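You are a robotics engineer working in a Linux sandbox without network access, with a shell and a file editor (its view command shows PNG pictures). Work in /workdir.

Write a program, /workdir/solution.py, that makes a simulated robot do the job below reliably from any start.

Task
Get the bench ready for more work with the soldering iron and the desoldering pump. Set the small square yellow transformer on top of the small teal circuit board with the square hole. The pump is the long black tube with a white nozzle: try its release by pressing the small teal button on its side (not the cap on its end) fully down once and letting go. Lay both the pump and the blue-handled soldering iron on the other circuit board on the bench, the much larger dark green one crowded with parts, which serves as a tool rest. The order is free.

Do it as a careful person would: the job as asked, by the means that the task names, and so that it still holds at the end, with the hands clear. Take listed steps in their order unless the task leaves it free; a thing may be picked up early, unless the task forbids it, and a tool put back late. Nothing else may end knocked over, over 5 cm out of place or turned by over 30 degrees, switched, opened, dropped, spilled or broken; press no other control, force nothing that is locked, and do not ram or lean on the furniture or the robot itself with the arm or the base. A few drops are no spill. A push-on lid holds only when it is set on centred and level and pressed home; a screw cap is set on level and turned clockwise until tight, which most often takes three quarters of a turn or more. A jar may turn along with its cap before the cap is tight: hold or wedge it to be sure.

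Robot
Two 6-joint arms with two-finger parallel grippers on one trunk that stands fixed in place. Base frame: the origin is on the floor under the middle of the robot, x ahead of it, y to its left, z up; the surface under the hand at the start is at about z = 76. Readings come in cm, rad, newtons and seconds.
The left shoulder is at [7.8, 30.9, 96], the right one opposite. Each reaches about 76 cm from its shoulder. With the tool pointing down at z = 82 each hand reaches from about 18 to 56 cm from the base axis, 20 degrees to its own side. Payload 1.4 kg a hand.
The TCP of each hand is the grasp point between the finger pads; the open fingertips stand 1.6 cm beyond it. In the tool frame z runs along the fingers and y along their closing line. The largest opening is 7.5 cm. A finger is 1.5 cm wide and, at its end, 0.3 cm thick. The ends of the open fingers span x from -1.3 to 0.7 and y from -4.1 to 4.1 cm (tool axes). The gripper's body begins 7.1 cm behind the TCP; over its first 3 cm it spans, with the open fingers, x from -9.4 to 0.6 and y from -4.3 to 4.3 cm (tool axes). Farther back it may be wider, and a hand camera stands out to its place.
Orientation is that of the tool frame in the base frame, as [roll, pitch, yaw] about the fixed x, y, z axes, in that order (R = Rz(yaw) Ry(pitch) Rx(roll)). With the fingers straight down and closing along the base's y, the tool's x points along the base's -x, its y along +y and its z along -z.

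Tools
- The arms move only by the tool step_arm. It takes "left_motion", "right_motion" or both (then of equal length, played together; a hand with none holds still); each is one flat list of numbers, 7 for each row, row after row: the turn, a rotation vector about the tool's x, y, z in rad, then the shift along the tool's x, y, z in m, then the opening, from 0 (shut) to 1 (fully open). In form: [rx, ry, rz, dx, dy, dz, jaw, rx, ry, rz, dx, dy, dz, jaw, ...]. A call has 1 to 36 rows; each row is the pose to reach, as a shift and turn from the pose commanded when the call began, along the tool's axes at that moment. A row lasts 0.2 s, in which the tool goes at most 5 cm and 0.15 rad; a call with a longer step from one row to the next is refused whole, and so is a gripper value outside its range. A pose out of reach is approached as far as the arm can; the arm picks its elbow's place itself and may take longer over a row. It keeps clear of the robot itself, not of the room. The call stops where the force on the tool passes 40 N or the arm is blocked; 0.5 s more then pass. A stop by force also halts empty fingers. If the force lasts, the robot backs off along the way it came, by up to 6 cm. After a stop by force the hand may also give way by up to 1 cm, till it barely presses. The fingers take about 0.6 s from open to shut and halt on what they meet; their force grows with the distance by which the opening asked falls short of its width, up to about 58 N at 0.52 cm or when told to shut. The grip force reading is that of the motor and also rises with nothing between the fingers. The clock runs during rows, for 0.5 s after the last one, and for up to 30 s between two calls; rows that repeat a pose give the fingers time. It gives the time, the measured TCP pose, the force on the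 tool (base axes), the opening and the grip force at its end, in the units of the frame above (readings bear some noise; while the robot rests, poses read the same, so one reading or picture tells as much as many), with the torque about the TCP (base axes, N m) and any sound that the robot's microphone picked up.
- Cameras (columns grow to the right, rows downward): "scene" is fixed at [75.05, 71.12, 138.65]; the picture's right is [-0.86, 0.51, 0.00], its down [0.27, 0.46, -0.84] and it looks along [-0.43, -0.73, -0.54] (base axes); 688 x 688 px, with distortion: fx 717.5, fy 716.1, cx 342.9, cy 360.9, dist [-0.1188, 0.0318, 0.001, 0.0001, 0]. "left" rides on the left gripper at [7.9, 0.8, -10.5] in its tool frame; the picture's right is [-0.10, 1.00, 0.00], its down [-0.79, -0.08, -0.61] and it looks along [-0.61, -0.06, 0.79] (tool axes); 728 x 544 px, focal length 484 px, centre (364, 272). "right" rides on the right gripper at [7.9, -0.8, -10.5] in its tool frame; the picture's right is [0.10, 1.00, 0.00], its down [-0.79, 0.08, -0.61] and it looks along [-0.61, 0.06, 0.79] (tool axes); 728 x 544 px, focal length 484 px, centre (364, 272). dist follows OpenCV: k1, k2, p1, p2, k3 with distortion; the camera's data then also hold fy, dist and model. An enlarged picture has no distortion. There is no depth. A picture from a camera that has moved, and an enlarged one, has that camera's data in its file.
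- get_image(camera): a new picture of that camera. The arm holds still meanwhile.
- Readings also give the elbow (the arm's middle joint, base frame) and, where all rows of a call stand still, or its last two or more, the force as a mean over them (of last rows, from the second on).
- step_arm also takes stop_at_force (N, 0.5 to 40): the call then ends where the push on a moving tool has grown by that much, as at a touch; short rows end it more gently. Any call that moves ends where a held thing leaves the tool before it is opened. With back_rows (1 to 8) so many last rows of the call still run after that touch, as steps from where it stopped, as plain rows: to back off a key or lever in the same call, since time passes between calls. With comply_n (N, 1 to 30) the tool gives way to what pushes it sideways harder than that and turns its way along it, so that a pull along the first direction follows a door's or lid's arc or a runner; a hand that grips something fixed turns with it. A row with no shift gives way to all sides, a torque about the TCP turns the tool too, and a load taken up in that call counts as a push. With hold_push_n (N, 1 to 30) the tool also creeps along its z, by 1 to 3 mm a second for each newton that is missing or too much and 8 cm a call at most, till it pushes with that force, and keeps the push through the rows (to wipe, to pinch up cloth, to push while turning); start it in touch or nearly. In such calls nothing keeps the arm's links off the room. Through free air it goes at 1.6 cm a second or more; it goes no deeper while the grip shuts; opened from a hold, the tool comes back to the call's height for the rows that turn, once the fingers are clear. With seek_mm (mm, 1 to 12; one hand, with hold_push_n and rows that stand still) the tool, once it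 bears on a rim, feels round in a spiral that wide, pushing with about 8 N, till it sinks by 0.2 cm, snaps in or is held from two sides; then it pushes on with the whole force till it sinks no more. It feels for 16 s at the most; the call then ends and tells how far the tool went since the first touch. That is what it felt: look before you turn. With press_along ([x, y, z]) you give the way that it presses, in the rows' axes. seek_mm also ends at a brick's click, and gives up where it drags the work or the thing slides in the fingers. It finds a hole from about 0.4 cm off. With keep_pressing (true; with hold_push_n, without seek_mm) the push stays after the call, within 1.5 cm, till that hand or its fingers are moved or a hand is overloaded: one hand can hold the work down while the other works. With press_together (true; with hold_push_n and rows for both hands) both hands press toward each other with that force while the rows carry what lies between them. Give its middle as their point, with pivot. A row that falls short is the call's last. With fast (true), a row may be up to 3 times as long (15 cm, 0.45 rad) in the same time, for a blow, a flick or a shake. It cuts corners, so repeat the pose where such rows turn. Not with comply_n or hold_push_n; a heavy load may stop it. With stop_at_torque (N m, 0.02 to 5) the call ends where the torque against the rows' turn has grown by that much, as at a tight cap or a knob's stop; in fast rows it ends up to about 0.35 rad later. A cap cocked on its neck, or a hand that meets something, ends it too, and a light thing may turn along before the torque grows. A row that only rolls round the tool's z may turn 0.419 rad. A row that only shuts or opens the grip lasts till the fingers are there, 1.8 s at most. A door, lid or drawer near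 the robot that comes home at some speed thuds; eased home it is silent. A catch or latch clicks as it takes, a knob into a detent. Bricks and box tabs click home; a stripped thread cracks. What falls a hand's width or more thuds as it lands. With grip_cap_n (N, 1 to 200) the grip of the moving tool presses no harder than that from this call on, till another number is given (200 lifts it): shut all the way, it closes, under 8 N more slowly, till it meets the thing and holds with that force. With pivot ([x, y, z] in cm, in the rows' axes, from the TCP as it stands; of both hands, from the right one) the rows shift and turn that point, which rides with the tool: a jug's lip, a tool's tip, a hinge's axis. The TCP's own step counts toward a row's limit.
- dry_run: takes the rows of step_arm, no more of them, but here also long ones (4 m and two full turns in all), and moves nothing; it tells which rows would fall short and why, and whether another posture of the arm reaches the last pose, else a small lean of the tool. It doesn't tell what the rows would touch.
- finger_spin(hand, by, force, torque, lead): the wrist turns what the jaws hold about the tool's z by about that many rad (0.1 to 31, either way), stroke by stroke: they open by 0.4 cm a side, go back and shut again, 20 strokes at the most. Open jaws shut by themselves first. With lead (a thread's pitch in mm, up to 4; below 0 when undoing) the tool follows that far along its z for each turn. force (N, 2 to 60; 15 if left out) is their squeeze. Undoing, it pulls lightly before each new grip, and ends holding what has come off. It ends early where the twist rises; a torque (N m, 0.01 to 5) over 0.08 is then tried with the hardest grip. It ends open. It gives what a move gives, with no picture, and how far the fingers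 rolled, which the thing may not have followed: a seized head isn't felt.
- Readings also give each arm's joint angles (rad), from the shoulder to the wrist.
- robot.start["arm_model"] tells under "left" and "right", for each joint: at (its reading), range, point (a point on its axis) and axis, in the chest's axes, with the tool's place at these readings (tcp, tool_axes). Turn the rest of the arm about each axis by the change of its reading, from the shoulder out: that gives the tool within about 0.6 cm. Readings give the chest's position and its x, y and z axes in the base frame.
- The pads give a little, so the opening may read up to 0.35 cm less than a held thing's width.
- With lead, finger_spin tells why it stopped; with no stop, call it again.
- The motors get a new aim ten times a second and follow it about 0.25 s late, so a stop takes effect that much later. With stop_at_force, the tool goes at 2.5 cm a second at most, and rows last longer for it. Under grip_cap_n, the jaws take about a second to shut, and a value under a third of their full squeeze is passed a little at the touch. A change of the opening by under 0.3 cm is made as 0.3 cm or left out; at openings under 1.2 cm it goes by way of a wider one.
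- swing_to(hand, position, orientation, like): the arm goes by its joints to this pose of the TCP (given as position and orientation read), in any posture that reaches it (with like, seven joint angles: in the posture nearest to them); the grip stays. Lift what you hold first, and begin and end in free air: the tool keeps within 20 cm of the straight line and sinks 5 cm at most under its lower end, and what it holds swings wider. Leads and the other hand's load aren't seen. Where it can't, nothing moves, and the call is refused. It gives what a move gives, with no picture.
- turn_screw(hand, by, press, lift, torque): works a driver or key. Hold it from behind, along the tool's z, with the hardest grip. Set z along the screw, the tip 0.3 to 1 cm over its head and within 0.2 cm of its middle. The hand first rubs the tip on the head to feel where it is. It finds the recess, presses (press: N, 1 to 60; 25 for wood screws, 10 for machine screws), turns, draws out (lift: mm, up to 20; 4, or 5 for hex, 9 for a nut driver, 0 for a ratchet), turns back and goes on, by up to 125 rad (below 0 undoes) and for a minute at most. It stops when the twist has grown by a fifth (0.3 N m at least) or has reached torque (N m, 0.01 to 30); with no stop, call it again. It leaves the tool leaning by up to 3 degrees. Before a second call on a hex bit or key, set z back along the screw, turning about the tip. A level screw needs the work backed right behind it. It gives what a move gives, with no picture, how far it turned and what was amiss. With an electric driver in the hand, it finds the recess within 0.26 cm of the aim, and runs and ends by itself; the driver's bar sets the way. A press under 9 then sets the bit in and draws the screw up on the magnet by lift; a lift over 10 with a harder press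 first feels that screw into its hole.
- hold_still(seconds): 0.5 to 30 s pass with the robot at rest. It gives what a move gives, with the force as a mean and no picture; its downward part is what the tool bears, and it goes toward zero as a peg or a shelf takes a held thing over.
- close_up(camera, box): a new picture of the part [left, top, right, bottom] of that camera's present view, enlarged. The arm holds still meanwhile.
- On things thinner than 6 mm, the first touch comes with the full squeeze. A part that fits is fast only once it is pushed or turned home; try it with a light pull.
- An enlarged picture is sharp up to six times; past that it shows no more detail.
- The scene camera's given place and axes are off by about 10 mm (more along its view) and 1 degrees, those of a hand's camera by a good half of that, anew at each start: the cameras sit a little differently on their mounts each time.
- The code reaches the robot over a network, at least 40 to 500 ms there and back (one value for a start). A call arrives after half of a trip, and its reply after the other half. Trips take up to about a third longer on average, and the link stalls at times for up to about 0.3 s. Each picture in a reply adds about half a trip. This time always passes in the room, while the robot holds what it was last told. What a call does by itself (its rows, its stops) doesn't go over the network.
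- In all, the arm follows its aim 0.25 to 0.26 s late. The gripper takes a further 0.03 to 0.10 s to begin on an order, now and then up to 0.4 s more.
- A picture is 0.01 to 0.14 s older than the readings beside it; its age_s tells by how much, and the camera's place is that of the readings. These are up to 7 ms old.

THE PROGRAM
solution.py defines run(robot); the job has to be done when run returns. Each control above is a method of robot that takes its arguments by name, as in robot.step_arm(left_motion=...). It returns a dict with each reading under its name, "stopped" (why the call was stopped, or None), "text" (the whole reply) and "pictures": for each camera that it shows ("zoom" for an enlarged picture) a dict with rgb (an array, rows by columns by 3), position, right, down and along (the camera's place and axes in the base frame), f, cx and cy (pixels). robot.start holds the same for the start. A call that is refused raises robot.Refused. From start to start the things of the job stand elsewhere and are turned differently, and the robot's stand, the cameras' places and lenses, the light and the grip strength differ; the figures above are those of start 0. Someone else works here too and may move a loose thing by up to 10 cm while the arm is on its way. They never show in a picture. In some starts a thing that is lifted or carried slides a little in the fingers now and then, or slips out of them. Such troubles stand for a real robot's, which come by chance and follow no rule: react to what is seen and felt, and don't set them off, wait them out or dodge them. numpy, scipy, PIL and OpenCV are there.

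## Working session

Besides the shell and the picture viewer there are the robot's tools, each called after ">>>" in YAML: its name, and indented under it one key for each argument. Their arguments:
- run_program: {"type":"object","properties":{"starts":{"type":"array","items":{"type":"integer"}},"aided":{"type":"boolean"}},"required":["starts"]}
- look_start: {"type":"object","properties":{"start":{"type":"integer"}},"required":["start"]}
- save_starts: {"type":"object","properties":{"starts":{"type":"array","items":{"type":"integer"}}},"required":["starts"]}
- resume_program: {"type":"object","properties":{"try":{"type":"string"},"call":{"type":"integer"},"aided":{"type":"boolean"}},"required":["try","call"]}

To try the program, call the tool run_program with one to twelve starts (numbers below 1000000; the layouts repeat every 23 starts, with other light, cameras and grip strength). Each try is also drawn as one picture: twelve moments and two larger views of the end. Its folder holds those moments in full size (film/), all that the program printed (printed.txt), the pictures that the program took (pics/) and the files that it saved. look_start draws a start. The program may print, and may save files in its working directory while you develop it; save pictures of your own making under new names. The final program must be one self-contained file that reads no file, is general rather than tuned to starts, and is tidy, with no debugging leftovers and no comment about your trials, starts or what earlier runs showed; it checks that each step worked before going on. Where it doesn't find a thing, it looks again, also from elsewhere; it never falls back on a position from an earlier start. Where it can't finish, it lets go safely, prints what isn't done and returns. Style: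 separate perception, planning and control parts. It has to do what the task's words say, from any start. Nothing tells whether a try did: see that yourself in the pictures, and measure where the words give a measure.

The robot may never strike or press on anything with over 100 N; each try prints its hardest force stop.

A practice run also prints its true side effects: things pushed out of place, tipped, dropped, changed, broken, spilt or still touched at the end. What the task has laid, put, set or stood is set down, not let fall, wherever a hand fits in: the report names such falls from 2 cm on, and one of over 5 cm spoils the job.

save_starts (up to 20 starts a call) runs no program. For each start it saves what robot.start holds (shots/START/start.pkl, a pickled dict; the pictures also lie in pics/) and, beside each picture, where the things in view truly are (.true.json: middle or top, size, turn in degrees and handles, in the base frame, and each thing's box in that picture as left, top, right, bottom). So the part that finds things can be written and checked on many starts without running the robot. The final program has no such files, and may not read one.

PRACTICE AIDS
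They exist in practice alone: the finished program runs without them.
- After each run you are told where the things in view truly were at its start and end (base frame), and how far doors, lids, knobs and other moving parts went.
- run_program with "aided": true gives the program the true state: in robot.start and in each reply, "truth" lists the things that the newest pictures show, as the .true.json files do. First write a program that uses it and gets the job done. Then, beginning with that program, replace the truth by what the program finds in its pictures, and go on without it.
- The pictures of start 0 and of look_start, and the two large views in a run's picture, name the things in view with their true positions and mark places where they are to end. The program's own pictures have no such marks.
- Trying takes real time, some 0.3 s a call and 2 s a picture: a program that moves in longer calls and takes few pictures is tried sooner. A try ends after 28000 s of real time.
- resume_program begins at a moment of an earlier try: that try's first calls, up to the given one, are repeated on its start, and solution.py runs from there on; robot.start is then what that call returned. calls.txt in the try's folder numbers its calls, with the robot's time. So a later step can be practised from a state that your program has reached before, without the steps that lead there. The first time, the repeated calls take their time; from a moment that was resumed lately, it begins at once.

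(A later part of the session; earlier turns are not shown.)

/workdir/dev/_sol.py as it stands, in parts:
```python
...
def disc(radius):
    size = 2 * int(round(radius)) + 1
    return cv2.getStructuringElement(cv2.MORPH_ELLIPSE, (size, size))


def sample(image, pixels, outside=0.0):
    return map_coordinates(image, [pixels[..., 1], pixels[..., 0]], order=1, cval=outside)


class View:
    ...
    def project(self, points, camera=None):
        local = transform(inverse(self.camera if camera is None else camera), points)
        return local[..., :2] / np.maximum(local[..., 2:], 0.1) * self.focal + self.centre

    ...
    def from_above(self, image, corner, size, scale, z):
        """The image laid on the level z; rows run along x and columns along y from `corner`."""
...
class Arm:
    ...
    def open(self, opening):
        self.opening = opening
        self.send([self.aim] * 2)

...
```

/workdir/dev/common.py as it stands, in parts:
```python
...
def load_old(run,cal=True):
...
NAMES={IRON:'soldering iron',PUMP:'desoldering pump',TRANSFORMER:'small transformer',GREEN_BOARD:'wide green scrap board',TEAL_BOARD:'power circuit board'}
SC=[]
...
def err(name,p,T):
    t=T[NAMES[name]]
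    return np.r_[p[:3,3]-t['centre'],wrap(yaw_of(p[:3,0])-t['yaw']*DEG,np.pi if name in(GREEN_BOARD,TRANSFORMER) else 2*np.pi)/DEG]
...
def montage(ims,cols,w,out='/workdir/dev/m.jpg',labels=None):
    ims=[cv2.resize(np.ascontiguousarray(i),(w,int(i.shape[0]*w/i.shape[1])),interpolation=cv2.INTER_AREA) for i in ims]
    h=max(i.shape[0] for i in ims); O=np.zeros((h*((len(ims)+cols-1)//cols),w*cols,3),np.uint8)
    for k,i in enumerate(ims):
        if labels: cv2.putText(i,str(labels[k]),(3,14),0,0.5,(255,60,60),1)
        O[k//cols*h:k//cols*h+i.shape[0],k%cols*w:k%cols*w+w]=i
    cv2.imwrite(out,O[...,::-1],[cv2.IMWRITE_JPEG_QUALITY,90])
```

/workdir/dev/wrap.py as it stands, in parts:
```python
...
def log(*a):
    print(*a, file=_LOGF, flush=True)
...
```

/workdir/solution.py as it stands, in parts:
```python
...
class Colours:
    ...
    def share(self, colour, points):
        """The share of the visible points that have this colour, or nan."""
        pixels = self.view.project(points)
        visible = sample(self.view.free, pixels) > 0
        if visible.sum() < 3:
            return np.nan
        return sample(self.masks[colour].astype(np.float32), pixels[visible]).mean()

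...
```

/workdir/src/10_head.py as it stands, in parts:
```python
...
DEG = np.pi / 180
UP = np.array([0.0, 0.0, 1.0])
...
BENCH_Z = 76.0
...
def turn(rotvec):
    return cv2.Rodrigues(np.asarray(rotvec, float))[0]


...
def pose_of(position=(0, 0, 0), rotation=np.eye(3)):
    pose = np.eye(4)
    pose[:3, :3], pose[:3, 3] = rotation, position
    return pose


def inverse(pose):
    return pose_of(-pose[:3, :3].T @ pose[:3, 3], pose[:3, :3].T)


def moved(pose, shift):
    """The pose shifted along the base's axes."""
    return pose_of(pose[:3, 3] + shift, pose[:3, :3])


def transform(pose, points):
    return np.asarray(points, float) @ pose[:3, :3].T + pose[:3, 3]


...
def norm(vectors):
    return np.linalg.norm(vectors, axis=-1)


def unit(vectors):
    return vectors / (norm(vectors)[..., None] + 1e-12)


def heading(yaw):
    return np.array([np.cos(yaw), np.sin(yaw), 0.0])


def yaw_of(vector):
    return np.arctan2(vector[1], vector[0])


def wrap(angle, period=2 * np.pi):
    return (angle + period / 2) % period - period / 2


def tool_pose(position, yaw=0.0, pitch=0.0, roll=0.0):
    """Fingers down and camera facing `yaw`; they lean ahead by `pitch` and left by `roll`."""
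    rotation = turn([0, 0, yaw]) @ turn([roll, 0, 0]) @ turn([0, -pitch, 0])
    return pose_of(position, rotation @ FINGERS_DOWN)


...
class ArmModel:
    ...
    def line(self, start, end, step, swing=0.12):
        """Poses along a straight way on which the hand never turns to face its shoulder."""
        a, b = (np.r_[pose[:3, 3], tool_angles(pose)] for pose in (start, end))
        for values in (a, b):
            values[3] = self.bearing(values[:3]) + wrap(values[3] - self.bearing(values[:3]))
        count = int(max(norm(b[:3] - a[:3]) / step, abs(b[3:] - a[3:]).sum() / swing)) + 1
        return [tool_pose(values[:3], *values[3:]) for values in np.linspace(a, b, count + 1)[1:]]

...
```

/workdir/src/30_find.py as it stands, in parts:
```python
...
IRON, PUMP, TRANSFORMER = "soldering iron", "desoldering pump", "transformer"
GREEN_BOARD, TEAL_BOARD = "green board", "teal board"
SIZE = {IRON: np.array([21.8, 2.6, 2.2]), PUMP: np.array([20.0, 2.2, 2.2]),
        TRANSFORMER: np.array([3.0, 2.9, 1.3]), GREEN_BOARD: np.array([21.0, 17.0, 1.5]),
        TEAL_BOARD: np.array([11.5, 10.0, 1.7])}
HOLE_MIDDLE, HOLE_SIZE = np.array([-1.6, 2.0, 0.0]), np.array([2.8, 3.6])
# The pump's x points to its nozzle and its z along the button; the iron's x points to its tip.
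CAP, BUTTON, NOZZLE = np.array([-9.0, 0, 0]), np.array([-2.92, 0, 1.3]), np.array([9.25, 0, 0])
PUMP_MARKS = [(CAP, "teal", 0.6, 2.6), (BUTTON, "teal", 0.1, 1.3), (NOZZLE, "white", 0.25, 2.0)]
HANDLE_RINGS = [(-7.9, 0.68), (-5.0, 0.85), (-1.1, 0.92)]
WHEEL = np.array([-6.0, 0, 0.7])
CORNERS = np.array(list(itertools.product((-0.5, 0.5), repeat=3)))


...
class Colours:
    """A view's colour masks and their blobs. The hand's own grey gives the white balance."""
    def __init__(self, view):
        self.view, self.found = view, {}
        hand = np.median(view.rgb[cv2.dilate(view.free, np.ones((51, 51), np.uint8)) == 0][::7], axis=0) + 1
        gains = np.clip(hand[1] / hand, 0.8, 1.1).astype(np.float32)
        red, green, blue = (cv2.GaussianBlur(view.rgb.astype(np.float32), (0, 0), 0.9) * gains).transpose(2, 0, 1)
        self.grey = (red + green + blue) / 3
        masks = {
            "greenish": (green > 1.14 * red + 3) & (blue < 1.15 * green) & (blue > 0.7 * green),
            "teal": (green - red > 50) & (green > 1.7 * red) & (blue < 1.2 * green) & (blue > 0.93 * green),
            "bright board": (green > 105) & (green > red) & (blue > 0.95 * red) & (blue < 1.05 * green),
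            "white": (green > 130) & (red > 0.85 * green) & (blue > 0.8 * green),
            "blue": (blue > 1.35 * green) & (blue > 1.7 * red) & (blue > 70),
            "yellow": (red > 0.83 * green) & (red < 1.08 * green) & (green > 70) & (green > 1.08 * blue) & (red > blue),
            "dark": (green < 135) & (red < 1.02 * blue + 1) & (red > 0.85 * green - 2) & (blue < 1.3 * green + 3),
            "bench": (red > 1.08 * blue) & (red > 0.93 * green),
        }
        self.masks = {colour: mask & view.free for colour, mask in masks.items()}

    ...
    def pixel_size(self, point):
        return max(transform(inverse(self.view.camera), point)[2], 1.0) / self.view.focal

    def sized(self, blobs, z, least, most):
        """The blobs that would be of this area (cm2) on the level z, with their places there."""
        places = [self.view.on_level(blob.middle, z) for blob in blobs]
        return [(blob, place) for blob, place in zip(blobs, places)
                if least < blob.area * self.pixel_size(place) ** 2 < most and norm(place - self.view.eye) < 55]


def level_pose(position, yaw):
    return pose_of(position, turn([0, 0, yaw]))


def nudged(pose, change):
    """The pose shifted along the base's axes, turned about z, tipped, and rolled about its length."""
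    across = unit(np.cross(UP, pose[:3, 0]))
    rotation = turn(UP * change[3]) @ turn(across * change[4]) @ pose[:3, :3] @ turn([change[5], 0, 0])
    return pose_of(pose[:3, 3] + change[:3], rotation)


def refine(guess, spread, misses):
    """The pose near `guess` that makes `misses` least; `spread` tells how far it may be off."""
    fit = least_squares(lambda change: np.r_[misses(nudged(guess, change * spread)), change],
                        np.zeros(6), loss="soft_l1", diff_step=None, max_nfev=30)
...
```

View /workdir/dev/m.jpg

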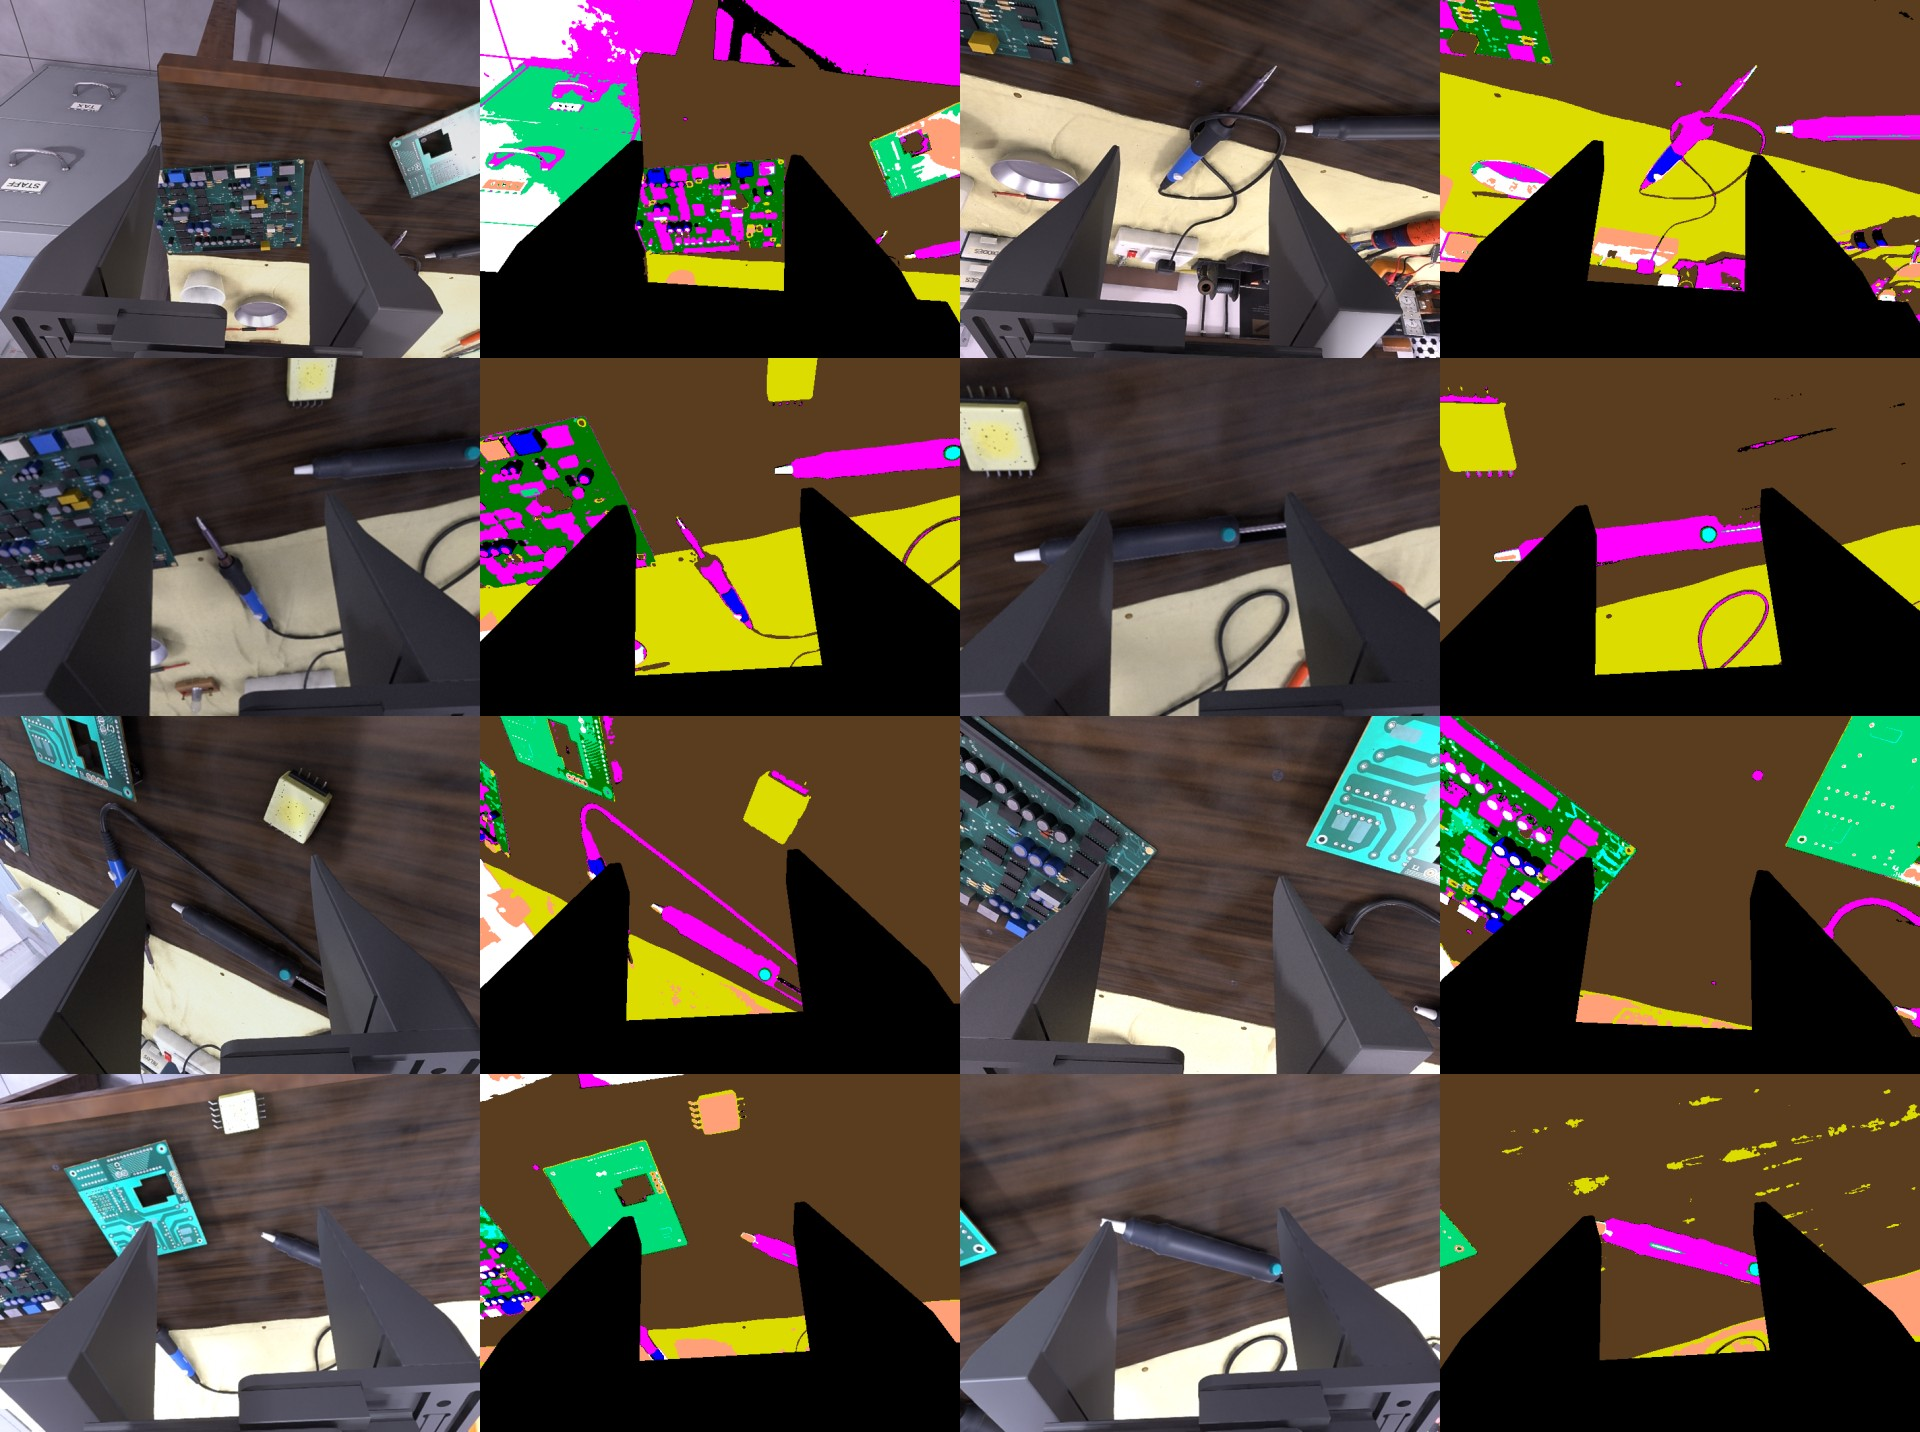

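```bash
cd /workdir && python - <<'E'
s=open('src/30_find.py').read()
a=s.index('def level_pose(')
s=s[:a]+'''def share(sights, colour, points, unseen=0.0):
    """The share of the points in view that have this colour; it tends to `unseen` if few are in view."""
    hits, seen = unseen, 1.0
    for sight in sights:
        pixels = sight.view.project(points)
        hits = hits + sample(sight.masks[colour], pixels).sum(axis=-1)
        seen = seen + sample(sight.view.free, pixels).sum(axis=-1)
    return hits / seen


def strip(start, end, across):
    """Points on two lines beside a thing's axis, in its own frame."""
    return np.vstack([np.linspace([start, side, 0], [end, side, 0], 12) for side in (-across, across)])


def nudged(pose, change):
    """The pose shifted along the base's axes, turned about z, tipped, and rolled about its length."""
    across = unit(np.cross(UP, pose[:3, 0]))
    rotation = turn(UP * change[3]) @ turn(across * change[4]) @ pose[:3, :3] @ turn([change[5], 0, 0])
    return pose_of(pose[:3, 3] + change[:3], rotation)


def refine(guess, spread, misses):
    """The pose near `guess` that makes `misses` least; `spread` tells how far it may be off."""
    fit = least_squares(lambda change: np.r_[misses(nudged(guess, change * spread)), change],
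                        np.zeros(6), loss="soft_l1", max_nfev=30)
    return nudged(guess, fit.x * spread)


def outline_misses(sight, blobs, points):
    """How far (cm) the points' outline lies from that of the blobs, in each of 16 directions."""
    outline, cut = np.vstack([b.outline for b in blobs]), np.concatenate([b.cut for b in blobs])
    slant = yaw_of(np.linalg.svd(outline - outline.mean(axis=0), full_matrices=False)[2][0])
    angles = slant + np.arange(16) * np.pi / 8
    directions = np.array([np.cos(angles), np.sin(angles)])
    extents = outline @ directions
    misses = (sight.view.project(points) @ directions).max(axis=0) - extents.max(axis=0) - 0.5
    hidden = (cut[:, None] & (extents > extents.max(axis=0) - 2)).any(axis=0)
    return np.where(hidden, np.minimum(misses, 0), misses) * sight.pixel_size(points.mean(axis=0))


def best_of(candidates, least):
    score, pose = max(candidates, key=lambda candidate: candidate[0], default=(-np.inf, None))
    return pose if score >= least else None


def distinct(poses, distance, angle):
    kept = []
    for pose in poses:
        if all(norm(pose[:3, 3] - other[:3, 3]) > distance or norm(pose[:3, 0] - other[:3, 0]) > angle
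               for other in kept):
            kept.append(pose)
    return kept


def pump_marks(sights, pose, gate):
    """The blobs that show the cap, the button and the nozzle of a pump near this pose."""
    marks = []
    for sight, (index, (spot, colour, least, most)) in itertools.product(sights, enumerate(PUMP_MARKS)):
        point = transform(pose, spot * [1, 1, 0 if gate > BUTTON[2] else 1])
        size, pixel = sight.pixel_size(point), sight.view.project(point)
        blobs = [b for b in sight.blobs(colour) if least < b.area * size ** 2 < most and b.cut.mean() < 0.1]
        blob = min(blobs, key=lambda b: norm(b.middle - pixel), default=None)
        if blob and norm(blob.middle - pixel) * size < gate:
            marks.append((index, sight, blob.middle, size))
    return marks


def guess_pump(sights, z):
    guesses = []
    for sight in sights:
        seen = [[place for _, place in sight.sized(sight.blobs(colour), z + 0.6 * spot[2], least, most)]
                for spot, colour, least, most in PUMP_MARKS]
        for i, j in itertools.combinations(range(3), 2):
            start, end = PUMP_MARKS[i][0][0], PUMP_MARKS[j][0][0]
            for a, b in itertools.product(seen[i], seen[j]):
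                if abs(norm(b[:2] - a[:2]) - (end - start)) < 0.8 + 0.07 * (end - start):
                    guess = level_pose(np.r_[a[:2], z] - start * heading(yaw_of(b - a)), yaw_of(b - a))
                    guesses.append((share([sight], "dark", transform(guess, strip(-1.5, 7, 0.3))), guess))
    guesses.sort(key=lambda guess: -guess[0])
    return distinct([guess for black, guess in guesses if black > 0.5], 0.7, 0.07)[:12]


def fit_pump(sights, guess, spread):
    """How well (about 0 to 1) a pump near the guess explains the views, and its pose."""
    def misses(pose):
        return np.concatenate([(sight.view.project(transform(pose, PUMP_MARKS[index][0])) - pixel) * size / 0.06
                               for index, sight, pixel, size in marks])

    pose = guess
    for gate in (1.9, 0.5):
        marks = pump_marks(sights, pose, gate)
        if not marks:
            return 0.0, guess
        pose = refine(guess, spread, misses)
    marks = pump_marks(sights, pose, 0.4)
    spots = transform(pose, [CAP, BUTTON, NOZZLE])
    in_view = sum(int(sample(sight.view.free, sight.view.project(spots)).sum()) for sight in sights)
    black = share(sights, "dark", transform(levelled(pose), strip(-1.5, 7, 0.4)))
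    beside = share(sights, "dark", transform(levelled(pose), strip(-1.5, 7, 2.4)))
    kinds = len({mark[0] for mark in marks})
    return 0.1 * kinds + 0.4 * len(marks) / max(in_view, 1) + 1.3 * black - 0.3 * beside - 1, pose


def iron_likeness(sights, poses):
    """For each pose, how much the colours along it are those of the iron (1 at best)."""
    def part(colour, points, unseen):
        return share(sights, colour, points @ poses[:, :3, :3].transpose(0, 2, 1) + poses[:, None, :3, 3], unseen)

    blue = part("blue", strip(-7.6, -1.4, 0.45), 0.0)
    grip = part("dark", strip(-0.3, 3.3, 0.7), 0.6)
    shaft = 1 - part("bench", strip(5.5, 9.0, 0.1), 0.3) - part("greenish", strip(5.5, 9.0, 0.1), 0.0)
    wheel = 1 - part("blue", WHEEL + strip(-0.25, 0.25, 0.3), 0.5)
    return 0.7 * blue + 0.45 * grip + 0.15 * shaft + 0.15 * wheel - 0.4


def guess_iron(sights, z):
    guesses = []
    for sight in sights:
        for _, place in sight.sized(sight.blobs("blue", close=2), z, 2.5, 22):
            poses = np.array([level_pose(place + ahead * heading(yaw), yaw)
                              for yaw in np.arange(0, 360, 6) * DEG for ahead in (2.5, 3.5, 4.5, 6.0)])
            likeness = iron_likeness([sight], poses)
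            guesses.append((likeness.max(), poses[likeness.argmax()]))
    guesses.sort(key=lambda guess: -guess[0])
    poses = distinct([guess for likeness, guess in guesses if likeness > 0.45], 1.5, 0.3)[:5]
    reverse = level_pose((HANDLE_RINGS[0][0] + HANDLE_RINGS[-1][0], 0, 0), np.pi)
    return [nudged(pose @ way, [0, 0, 0, 0, -IRON_RISE, 0]) for pose in poses for way in (np.eye(4), reverse)]


def handle_points(pose, eye):
    """The part of the blue handle's surface that faces a camera at `eye`."""
    towards = transform(inverse(pose), eye)
    angles = np.arctan2(towards[2], towards[1]) + np.linspace(-1.5, 1.5, 13)
    ring = np.column_stack([0 * angles, np.cos(angles), np.sin(angles)])
    return transform(pose, np.vstack([radius * ring + [x, 0, 0] for x, radius in HANDLE_RINGS]))


def handle_blobs(sight, pose):
    """The blue blobs that lie along the handle of an iron near this pose."""
    axis = transform(pose, strip(HANDLE_RINGS[0][0], HANDLE_RINGS[-1][0], 0))
    size, pixels = sight.pixel_size(axis.mean(axis=0)), sight.view.project(axis)
    blobs = [b for b in sight.blobs("blue", close=2)
             if b.area * size ** 2 > 0.5 and norm(pixels - b.middle).min() * size < 1.3]
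    return blobs if sum(b.area for b in blobs) * size ** 2 > 2.5 else []


def fit_iron(sights, guess, spread):
    """How well (about 0 to 1) an iron near the guess explains the views, and its pose."""
    def misses(pose):
        return np.concatenate([outline_misses(s, blobs, handle_points(pose, s.view.eye)) for s, blobs in shown]) / 0.1

    shown = [(sight, blobs) for sight in sights for blobs in [handle_blobs(sight, guess)] if blobs]
    if not shown:
        return 0.0, guess
    pose = refine(guess, spread, misses)
    return iron_likeness(sights, pose[None])[0] - 0.1 * np.mean(np.minimum(abs(misses(pose)), 6)), pose


def transformer_blobs(sight):
    return sight.blobs("yellow", close=1, open_=5) + sight.blobs("deep yellow", close=3, open_=5)


def guess_transformer(sights, z):
    guesses = []
    for sight in sights:
        for blob, place in sight.sized(transformer_blobs(sight), z, 6.0, 19):
            if blob.cut.mean() < 0.15:
                poses = [level_pose(place, yaw) for yaw in np.arange(0, 90, 10) * DEG]
                misses = [outline_misses(sight, [blob], transform(pose, CORNERS * SIZE[TRANSFORMER])) for pose in poses]
                guesses.append(poses[np.std(misses, axis=1).argmin()])
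    return distinct(guesses, 0.7, 2.0)


def pin_contrast(sights, pose):
    """How striped the picture is beyond the two ends of the transformer, where its pins would be."""
    contrasts = [0.0]
    for sight, end in itertools.product(sights, (-1, 1)):
        spots = [[[end * x, y, -0.1] for y in np.linspace(-1.1, 1.1, 34)] for x in np.linspace(1.7, 2.5, 7)]
        pixels = sight.view.project(transform(pose, spots))
        body = cv2.convexHull(sight.view.project(transform(pose, CORNERS * SIZE[TRANSFORMER])).astype(np.float32))
        clear = [cv2.pointPolygonTest(body, tuple(line[17]), True) < -1 for line in pixels]
        grey = np.log(sample(sight.grey, pixels) + 20)[clear & (sample(sight.view.free, pixels) > 0).all(axis=1)]
        if len(grey):
            ripple = abs(2 * grey[:, 4:-4] - grey[:, :-8] - grey[:, 8:])
            contrasts.append(np.median(ripple, axis=1).max())
    return max(contrasts)


def fit_transformer(sights, guess, spread):
    """How well (about 0 to 1) a transformer near the guess explains the views, and its pose."""
    def outline(sight, blob, pose):
        return outline_misses(sight, [blob], transform(pose, CORNERS * (SIZE[TRANSFORMER] - 0.1)))

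    def misses(pose):
        return np.concatenate([outline(sight, blob, pose) for sight, blob in shown.items()]) / 0.08

    shown = {}
    for sight in sights:
        size, pixel = sight.pixel_size(guess[:3, 3]), sight.view.project(guess[:3, 3])
        blobs = [b for b in transformer_blobs(sight)
                 if norm(b.middle - pixel) * size < 1.8 and 4 < b.area * size ** 2 < 20]
        if blobs:
            shown[sight] = min(blobs, key=lambda blob: abs(outline(sight, blob, guess).mean()))
    if not shown:
        return 0.0, guess
    pose = refine(guess, spread, misses)
    pale = share(sights, "pale", transform(pose, strip(-1.0, 1.0, 0.8) + [0, 0, 0.5]))
    score = pale - 0.3 * np.mean(abs(misses(pose))) - 0.2 * (len(shown) < min(2, len(sights)))
    return score, max(pose, pose @ level_pose((0, 0, 0), np.pi / 2), key=lambda turned: pin_contrast(shown, turned))


FINDERS = {IRON: (guess_iron, fit_iron), PUMP: (guess_pump, fit_pump), TRANSFORMER: (guess_transformer, fit_transformer)}
SPREAD = {IRON: np.array([2, 2, 0.5, 0.3, 0.03, 1e-3]), PUMP: np.array([3, 3, 0.5, 0.5, 0.04, 1.5]),
          TRANSFORMER: np.array([1, 1, 0.6, 0.3, 1e-3, 1e-3])}
LEAST_SCORE = 0.35


def find_thing(name, sights, floor):
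    """The thing's pose as these views show it, or None; `floor` is about what it lies on."""
    guess, fit = FINDERS[name]
    return best_of([fit(sights, pose, SPREAD[name]) for pose in guess(sights, floor + SIZE[name][2] / 2)], LEAST_SCORE)


def track_thing(name, sight, pose):
    """The thing's pose in one view, if it still lies within about a centimetre of `pose`, or None."""
    return best_of([FINDERS[name][1]([sight], pose, SPREAD[name] * [1, 1, 0.1, 0.2, 0.1, 0.2])], LEAST_SCORE)


class BoardMap:
    """A top view of where the pictures show a board and where they show something else."""

    SCALE, CORNER, SPAN, RIM = 2.5, np.array([8.0, -65.0]), (70, 130), 1.5

    def __init__(self, name, sights):
        self.name, self.sights, layers = name, sights, 0
        z = BENCH_Z + SURFACE[name]
        for sight in sights:
            masks = np.dstack([sight.masks[colour] for colour in ("greenish", "shiny", "bench")] + [sight.view.free])
            masks = cv2.blur(masks.astype(np.float32), (5, 5))
            layers = layers + sight.view.from_above(masks, self.CORNER, self.SPAN, self.SCALE, z)
        self.seen = (layers[..., 3] > 0.9).astype(np.float32)
        greenish, shiny, bench = (layers[..., :3] / np.maximum(layers[..., 3:], 0.9)).transpose(2, 0, 1)
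        shiny = shiny * cv2.dilate((greenish > 0.3).astype(np.uint8), disc(3 * self.SCALE))
        teal = cv2.morphologyEx(cv2.morphologyEx(shiny, cv2.MORPH_CLOSE, disc(1)), cv2.MORPH_OPEN, disc(4))
        green = cv2.morphologyEx(np.minimum(2 * greenish, 1), cv2.MORPH_CLOSE, disc(4)) * (1 - bench)
        if name == TEAL_BOARD:
            self.inside, self.outside = teal + np.maximum(teal, green) - 1, 1 - teal - np.maximum(teal, green)
        else:
            self.inside, self.outside = 1.5 * green - 0.5 - 0.5 * bench - teal, 1 - 2 * green * (1 - teal)

    def scores(self, yaw):
        """How well the board fits at this yaw with its middle in each cell, and how much of it is in view."""
        def mean(layer, weights):
            return cv2.filter2D(layer * self.seen, -1, weights / weights.sum(), borderType=cv2.BORDER_CONSTANT)

        steps = np.arange(-40, 41) / self.SCALE
        grid = np.stack(np.meshgrid(steps, steps, indexing="ij"), axis=-1)
        beyond = (abs(grid @ turn([0, 0, yaw])[:2, :2]) - SIZE[self.name][:2] / 2).max(axis=-1)
        body = np.clip(0.5 - beyond * self.SCALE, 0, 1)
        rim = np.clip(0.5 - (beyond - self.RIM) * self.SCALE, 0, 1) - body
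        return 0.6 * mean(self.inside, body) + 0.4 * mean(self.outside, rim), 0.6 * mean(1, body) + 0.4 * mean(1, rim)

    def find(self):
        """The board's pose, or None."""
        candidates = []
        for yaw in np.arange(0, 180, 2) * DEG:
            scores = self.scores(yaw)[0]
            cell = np.unravel_index(scores.argmax(), scores.shape)
            position = np.r_[self.CORNER + np.array(cell) / self.SCALE, BENCH_Z + SIZE[self.name][2] / 2]
            candidates.append((scores[cell], level_pose(position, yaw)))
        pose = best_of(candidates, LEAST_SCORE)
        if pose is None or self.name != TEAL_BOARD:
            return pose
        hole = HOLE_MIDDLE + strip(-0.8, 0.8, 0.8)
        turns = [pose @ level_pose((0, 0, 0), quarter * np.pi / 2) for quarter in range(4)]
        return min(turns, key=lambda turned: sum(share(self.sights, colour, transform(turned, hole), 0.4)
                                                 for colour in ("shiny", "greenish")))

    def agrees_with(self, pose):
        """Whether no place near the pose fits clearly better."""
        scores, in_view = self.scores(yaw_of(pose[:3, 0]))
        cell = tuple(np.round((pose[:2, 3] - self.CORNER) * self.SCALE).astype(int))
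        misfit = (in_view - scores) / np.maximum(in_view, 0.05)
        return misfit[cell] < 0.6 and misfit[cell] < cv2.erode(misfit, disc(4 * self.SCALE))[cell] + 0.1


'''
s=s.replace('''            "bright board": (green > 105) & (green > red) & (blue > 0.95 * red) & (blue < 1.05 * green),
''','''            "shiny": (green > 100) & (green > red) & (blue > 0.82 * green) & (blue < 1.03 * green),
            "pale": (green > 110) & (red > 0.8 * green),
''')
s=s.replace('''            "yellow": (red > 0.83 * green) & (red < 1.08 * green) & (green > 70) & (green > 1.08 * blue) & (red > blue),
''','''            "yellow": yellow,
            "deep yellow": yellow & (green > 1.17 * blue),
''')
s=s.replace('''        masks = {
''','''        yellow = (red > 0.83 * green) & (red < 1.08 * green) & (green > 70) & (green > 1.07 * blue) & (red > blue)
        masks = {
''')
s=s.replace('''HOLE_MIDDLE, HOLE_SIZE = np.array([-1.6, 2.0, 0.0]), np.array([2.8, 3.6])
''','''SURFACE = {GREEN_BOARD: 0.3, TEAL_BOARD: 1.7}
HOLE_MIDDLE = np.array([-1.6, 2.0, 0.85])
''')
s=s.replace('''WHEEL = np.array([-6.0, 0, 0.7])
''','''WHEEL = np.array([-6.0, 0, 0.7])
IRON_RISE = 3 * DEG
''')
open('src/30_find.py','w').write(s)
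s=open('src/10_head.py').read()
s=s.replace('''def tool_pose(''','''def level_pose(position, yaw):
    return pose_of(position, turn([0, 0, yaw]))


def levelled(pose):
    return level_pose(pose[:3, 3], yaw_of(pose[:3, 0]))


def backed(tool, distance):
    """The tool's pose drawn back along its fingers."""
    return moved(tool, -distance * tool[:3, 2])


def tool_pose(''',1)
open('src/10_head.py','w').write(s)
E
cd dev; cat >> common.py <<'E'
def find(name,S,floor=76.1):
    return BoardMap(name,S).find() if name in SURFACE else find_thing(name,S,floor)
E
cat > t.py <<'E'
from common import *
ims=[]
for s in sys.argv[2:]:
    M,V,T=load_old(f'../runs/005_start{s}')
    S=[Colours(v) for v in V]
    for name in NAMES:
        t=time.time(); p=find(name,S); dt=time.time()-t; sc=list(SC)
        if p is None: print(s,name,'NONE',sc); continue
        E=[];bad=[]
        for i in range(0,18,3):
            q=find(name,S[i:i+3])
            if q is not None:
                e=err(name,q,T)-err(name,p,T); e[3]=wrap(e[3],360)
                if norm(e[:2])>1.2 or abs(e[3])>10: bad.append((i,round(norm(e[:2])),round(e[3]),SC[0]))
                else: E.append(np.r_[e,SC[0]])
        E=np.array(E)
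        print(s,name[:8],err(name,p,T),sc[:1],f'{dt:.1f}s',abs(E[:,:4]).max(0),E[:,4],'BAD' if bad else '',*bad)
        if name in SURFACE and len(ims)<8:
            g=np.stack(np.meshgrid(np.linspace(-1,1,400),np.linspace(1,-1,400)),-1)*(12 if name==GREEN_BOARD else 8)
            pts=transform(p,np.dstack([g,0*g[...,0]+SURFACE[name]-SIZE[name][2]/2])); acc=0;w=1e-3
            for v in V:
                px=v.project(pts).astype(np.float32); f=cv2.remap(v.free,px,None,0)[...,None]*(1.0*(norm(v.eye[:2]-p[:2,3])<25)); acc=acc+f*cv2.remap(v.rgb,px,None,1); w=w+f
            ims.append((acc/w).astype(np.uint8))
montage(ims,4,400,out=sys.argv[1])
E
export OMP_NUM_THREADS=1 OPENBLAS_NUM_THREADS=1; python t.py m.jpg 2 3 4 8 > a.txt 2>&1 & python t.py m1.jpg 10 16 18 24 > b.txt 2>&1; wait; cat a.txt b.txt
```

```text
2 solderin [ 0.42  0.36  0.21 -0.68] [0.47] 1.3s [0.07 0.17 0.12 4.69] [0.41 0.73] BAD (3, 1, 4, 0.66) (12, 2, -1, 0.76)
2 desolder [-0.22  0.21  0.15 -0.01] [0.96] 0.3s [0.54 0.07 0.1  3.59] [0.95 0.64 0.79 0.97] 
2 transfor [-0.18  0.18  0.24 -0.26] [0.73] 0.3s [0.33 0.77 0.69 1.21] [0.76 0.84 0.84 0.8  0.64] 
2 green bo [-0.1   0.2  -0.05  0.  ] [0.84] 1.5s [0.4 0.4 0.  2. ] [0.8  0.76 0.78 0.5  0.66] 
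2 teal boa [ 0.1   0.1  -0.05  0.  ] [0.6] 1.6s [0.8 0.8 0.  4. ] [0.39] 
3 solderin [-0.92  0.84 -0.15  0.91] [0.67] 0.8s [0.1  0.07 0.1  1.7 ] [0.57 0.7  0.64] 
3 desolder [-1.38  0.51  0.05  1.41] [0.95] 1.3s [0.92 0.52 1.04 3.57] [0.79 0.96 0.91 0.88] 
3 transfor [-1.39  0.53  0.29 -0.64] [0.74] 0.3s [0.35 0.28 0.9  0.38] [0.59 0.71] 
3 green bo [-1.    0.7  -0.05  2.  ] [0.83] 1.4s [0.4 0.  0.  2. ] [0.6  0.59 0.84] BAD (12, 1, -2, 0.45)
3 teal boa [-0.9   0.3  -0.05  2.  ] [0.77] 1.5s [0.  0.4 0.  0. ] [0.79 0.47 0.69 0.42] 
4 soldering iron NONE [0.31, 0.26, 0.09]
4 desolder [-0.59 -0.24  0.05 -0.67] [0.97] 1.3s [0.57 0.61 0.36 1.11] [0.94 0.91 0.93 0.97] 
4 transfor [-0.63 -0.05  0.27  1.18] [0.66] 0.2s [0.19 0.25 0.24 3.35] [0.73 0.71 0.78] BAD (3, 1, -87, 0.53)
4 green bo [-0.7  -0.2  -0.05  0.  ] [0.85] 1.4s [0.  0.8 0.  0. ] [0.81 0.71 0.85 0.4  0.57] 
4 teal boa [-0.8  -0.3  -0.05  1.  ] [0.76] 1.5s [0.4 0.  0.  4. ] [0.77 0.52 0.72 0.5 ] 
8 solderin [-0.03  0.25  0.41  1.4 ] [0.4] 1.8s [1.13 0.67 0.92 5.63] [0.45 0.77 0.62 0.77] 
8 desolder [-0.54  0.23 -0.1   0.19] [0.94] 0.1s [0.78 0.9  0.41 2.15] [0.89 0.98 0.89] 
8 transfor [-0.58  0.24  0.18  2.14] [0.62] 0.5s [0.21 0.52 0.4  3.15] [0.61 0.55 0.71 0.75 0.59] 
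8 green bo [-0.3   0.   -0.05  1.  ] [0.86] 1.2s [0.  0.8 0.  2. ] [0.83 0.73 0.87 0.56] 
8 teal boa [-0.3  -0.   -0.05  0.  ] [0.73] 1.3s [0.  0.4 0.  0. ] [0.77 0.35 0.73] 
10 solderin [0.   1.36 0.09 1.82] [0.78] 1.0s [0.21 0.97 0.15 6.86] [0.75 0.79 0.62 0.74] 
10 desolder [-0.5   1.24  0.14  0.42] [0.92] 0.5s [0.49 0.54 0.33 1.22] [0.71 0.82 0.98 0.96] 
10 transfor [-0.63  1.04  0.18  0.81] [0.64] 0.4s [0.46 0.65 0.72 5.5 ] [0.65 0.78 0.78 0.57] 
10 green bo [ 0.4   1.1  -0.05  2.  ] [0.83] 1.4s [0. 0. 0. 0.] [0.83] BAD (3, 1, 10, 0.37)
10 teal boa [-0.4   0.9  -0.05  1.  ] [0.78] 1.4s [0.4 0.8 0.  4. ] [0.77 0.62 0.5  0.53 0.36] 
16 solderin [-0.78 -0.94 -0.08 -0.68] [0.84] 2.2s [0.28 0.55 0.16 4.95] [0.82 0.8  0.63 0.91 0.87] 
16 desolder [-0.64 -0.91  0.15 -1.51] [0.93] 1.4s [0.3  0.75 0.38 2.03] [0.84 0.86 0.98 0.83 0.95] 
16 transfor [-0.74 -0.57  0.24 -0.06] [0.59] 0.5s [0.   0.01 0.05 0.05] [0.87] BAD (15, 1, 1, 0.51)
16 green bo [-1.3  -0.6  -0.05  0.  ] [0.86] 2.0s [0.4 0.4 0.  0. ] [0.72 0.61 0.87 0.5 ] 
16 teal boa [-0.8  -0.5  -0.05 -1.  ] [0.76] 1.5s [0. 0. 0. 2.] [0.76 0.41 0.74] 
18 solderin [ 1.51 -1.21  0.15 -3.37] [0.67] 1.1s [0.95 0.53 0.44 3.17] [0.56 0.86 0.83] BAD (3, 34, -66, 0.53)
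18 desolder [ 1.18 -1.07  0.08 -1.38] [0.93] 0.4s [0.35 0.15 0.33 0.99] [0.8  0.92 0.92 0.92 0.87] 
18 transfor [ 1.31 -0.51  0.2  -1.09] [0.77] 0.3s [0.25 0.47 0.55 2.58] [0.73 0.84 0.79 0.63] 
18 green bo [ 0.1  -1.1  -0.05 -2.  ] [0.82] 1.4s [0.4 0.4 0.  0. ] [0.54 0.54 0.81 0.42] BAD (12, 1, 2, 0.75)
18 teal boa [ 0.5  -0.7  -0.05  0.  ] [0.72] 1.4s [0.4 0.4 0.  2. ] [0.74 0.61 0.64 0.68 0.38] 
24 soldering iron NONE [0.25, 0.24, -0.0]
24 desolder [-0.71  1.72  0.34  1.69] [0.95] 1.3s [0.19 0.28 0.26 1.17] [0.97 0.64 0.9 ] BAD (3, 2, 0, 0.9)
24 transfor [-0.33  1.36  0.42  0.24] [0.73] 0.3s [0.09 0.08 0.35 0.56] [0.51 0.67 0.7 ] 
24 green bo [ 0.3   1.6  -0.05  2.  ] [0.84] 1.4s [0.4 0.4 0.  0. ] [0.75 0.68 0.84 0.49] 
24 teal boa [ 0.    1.5  -0.05  3.  ] [0.77] 1.4s [0.8 0.4 0.  2. ] [0.76 0.54 0.77 0.58] 
```

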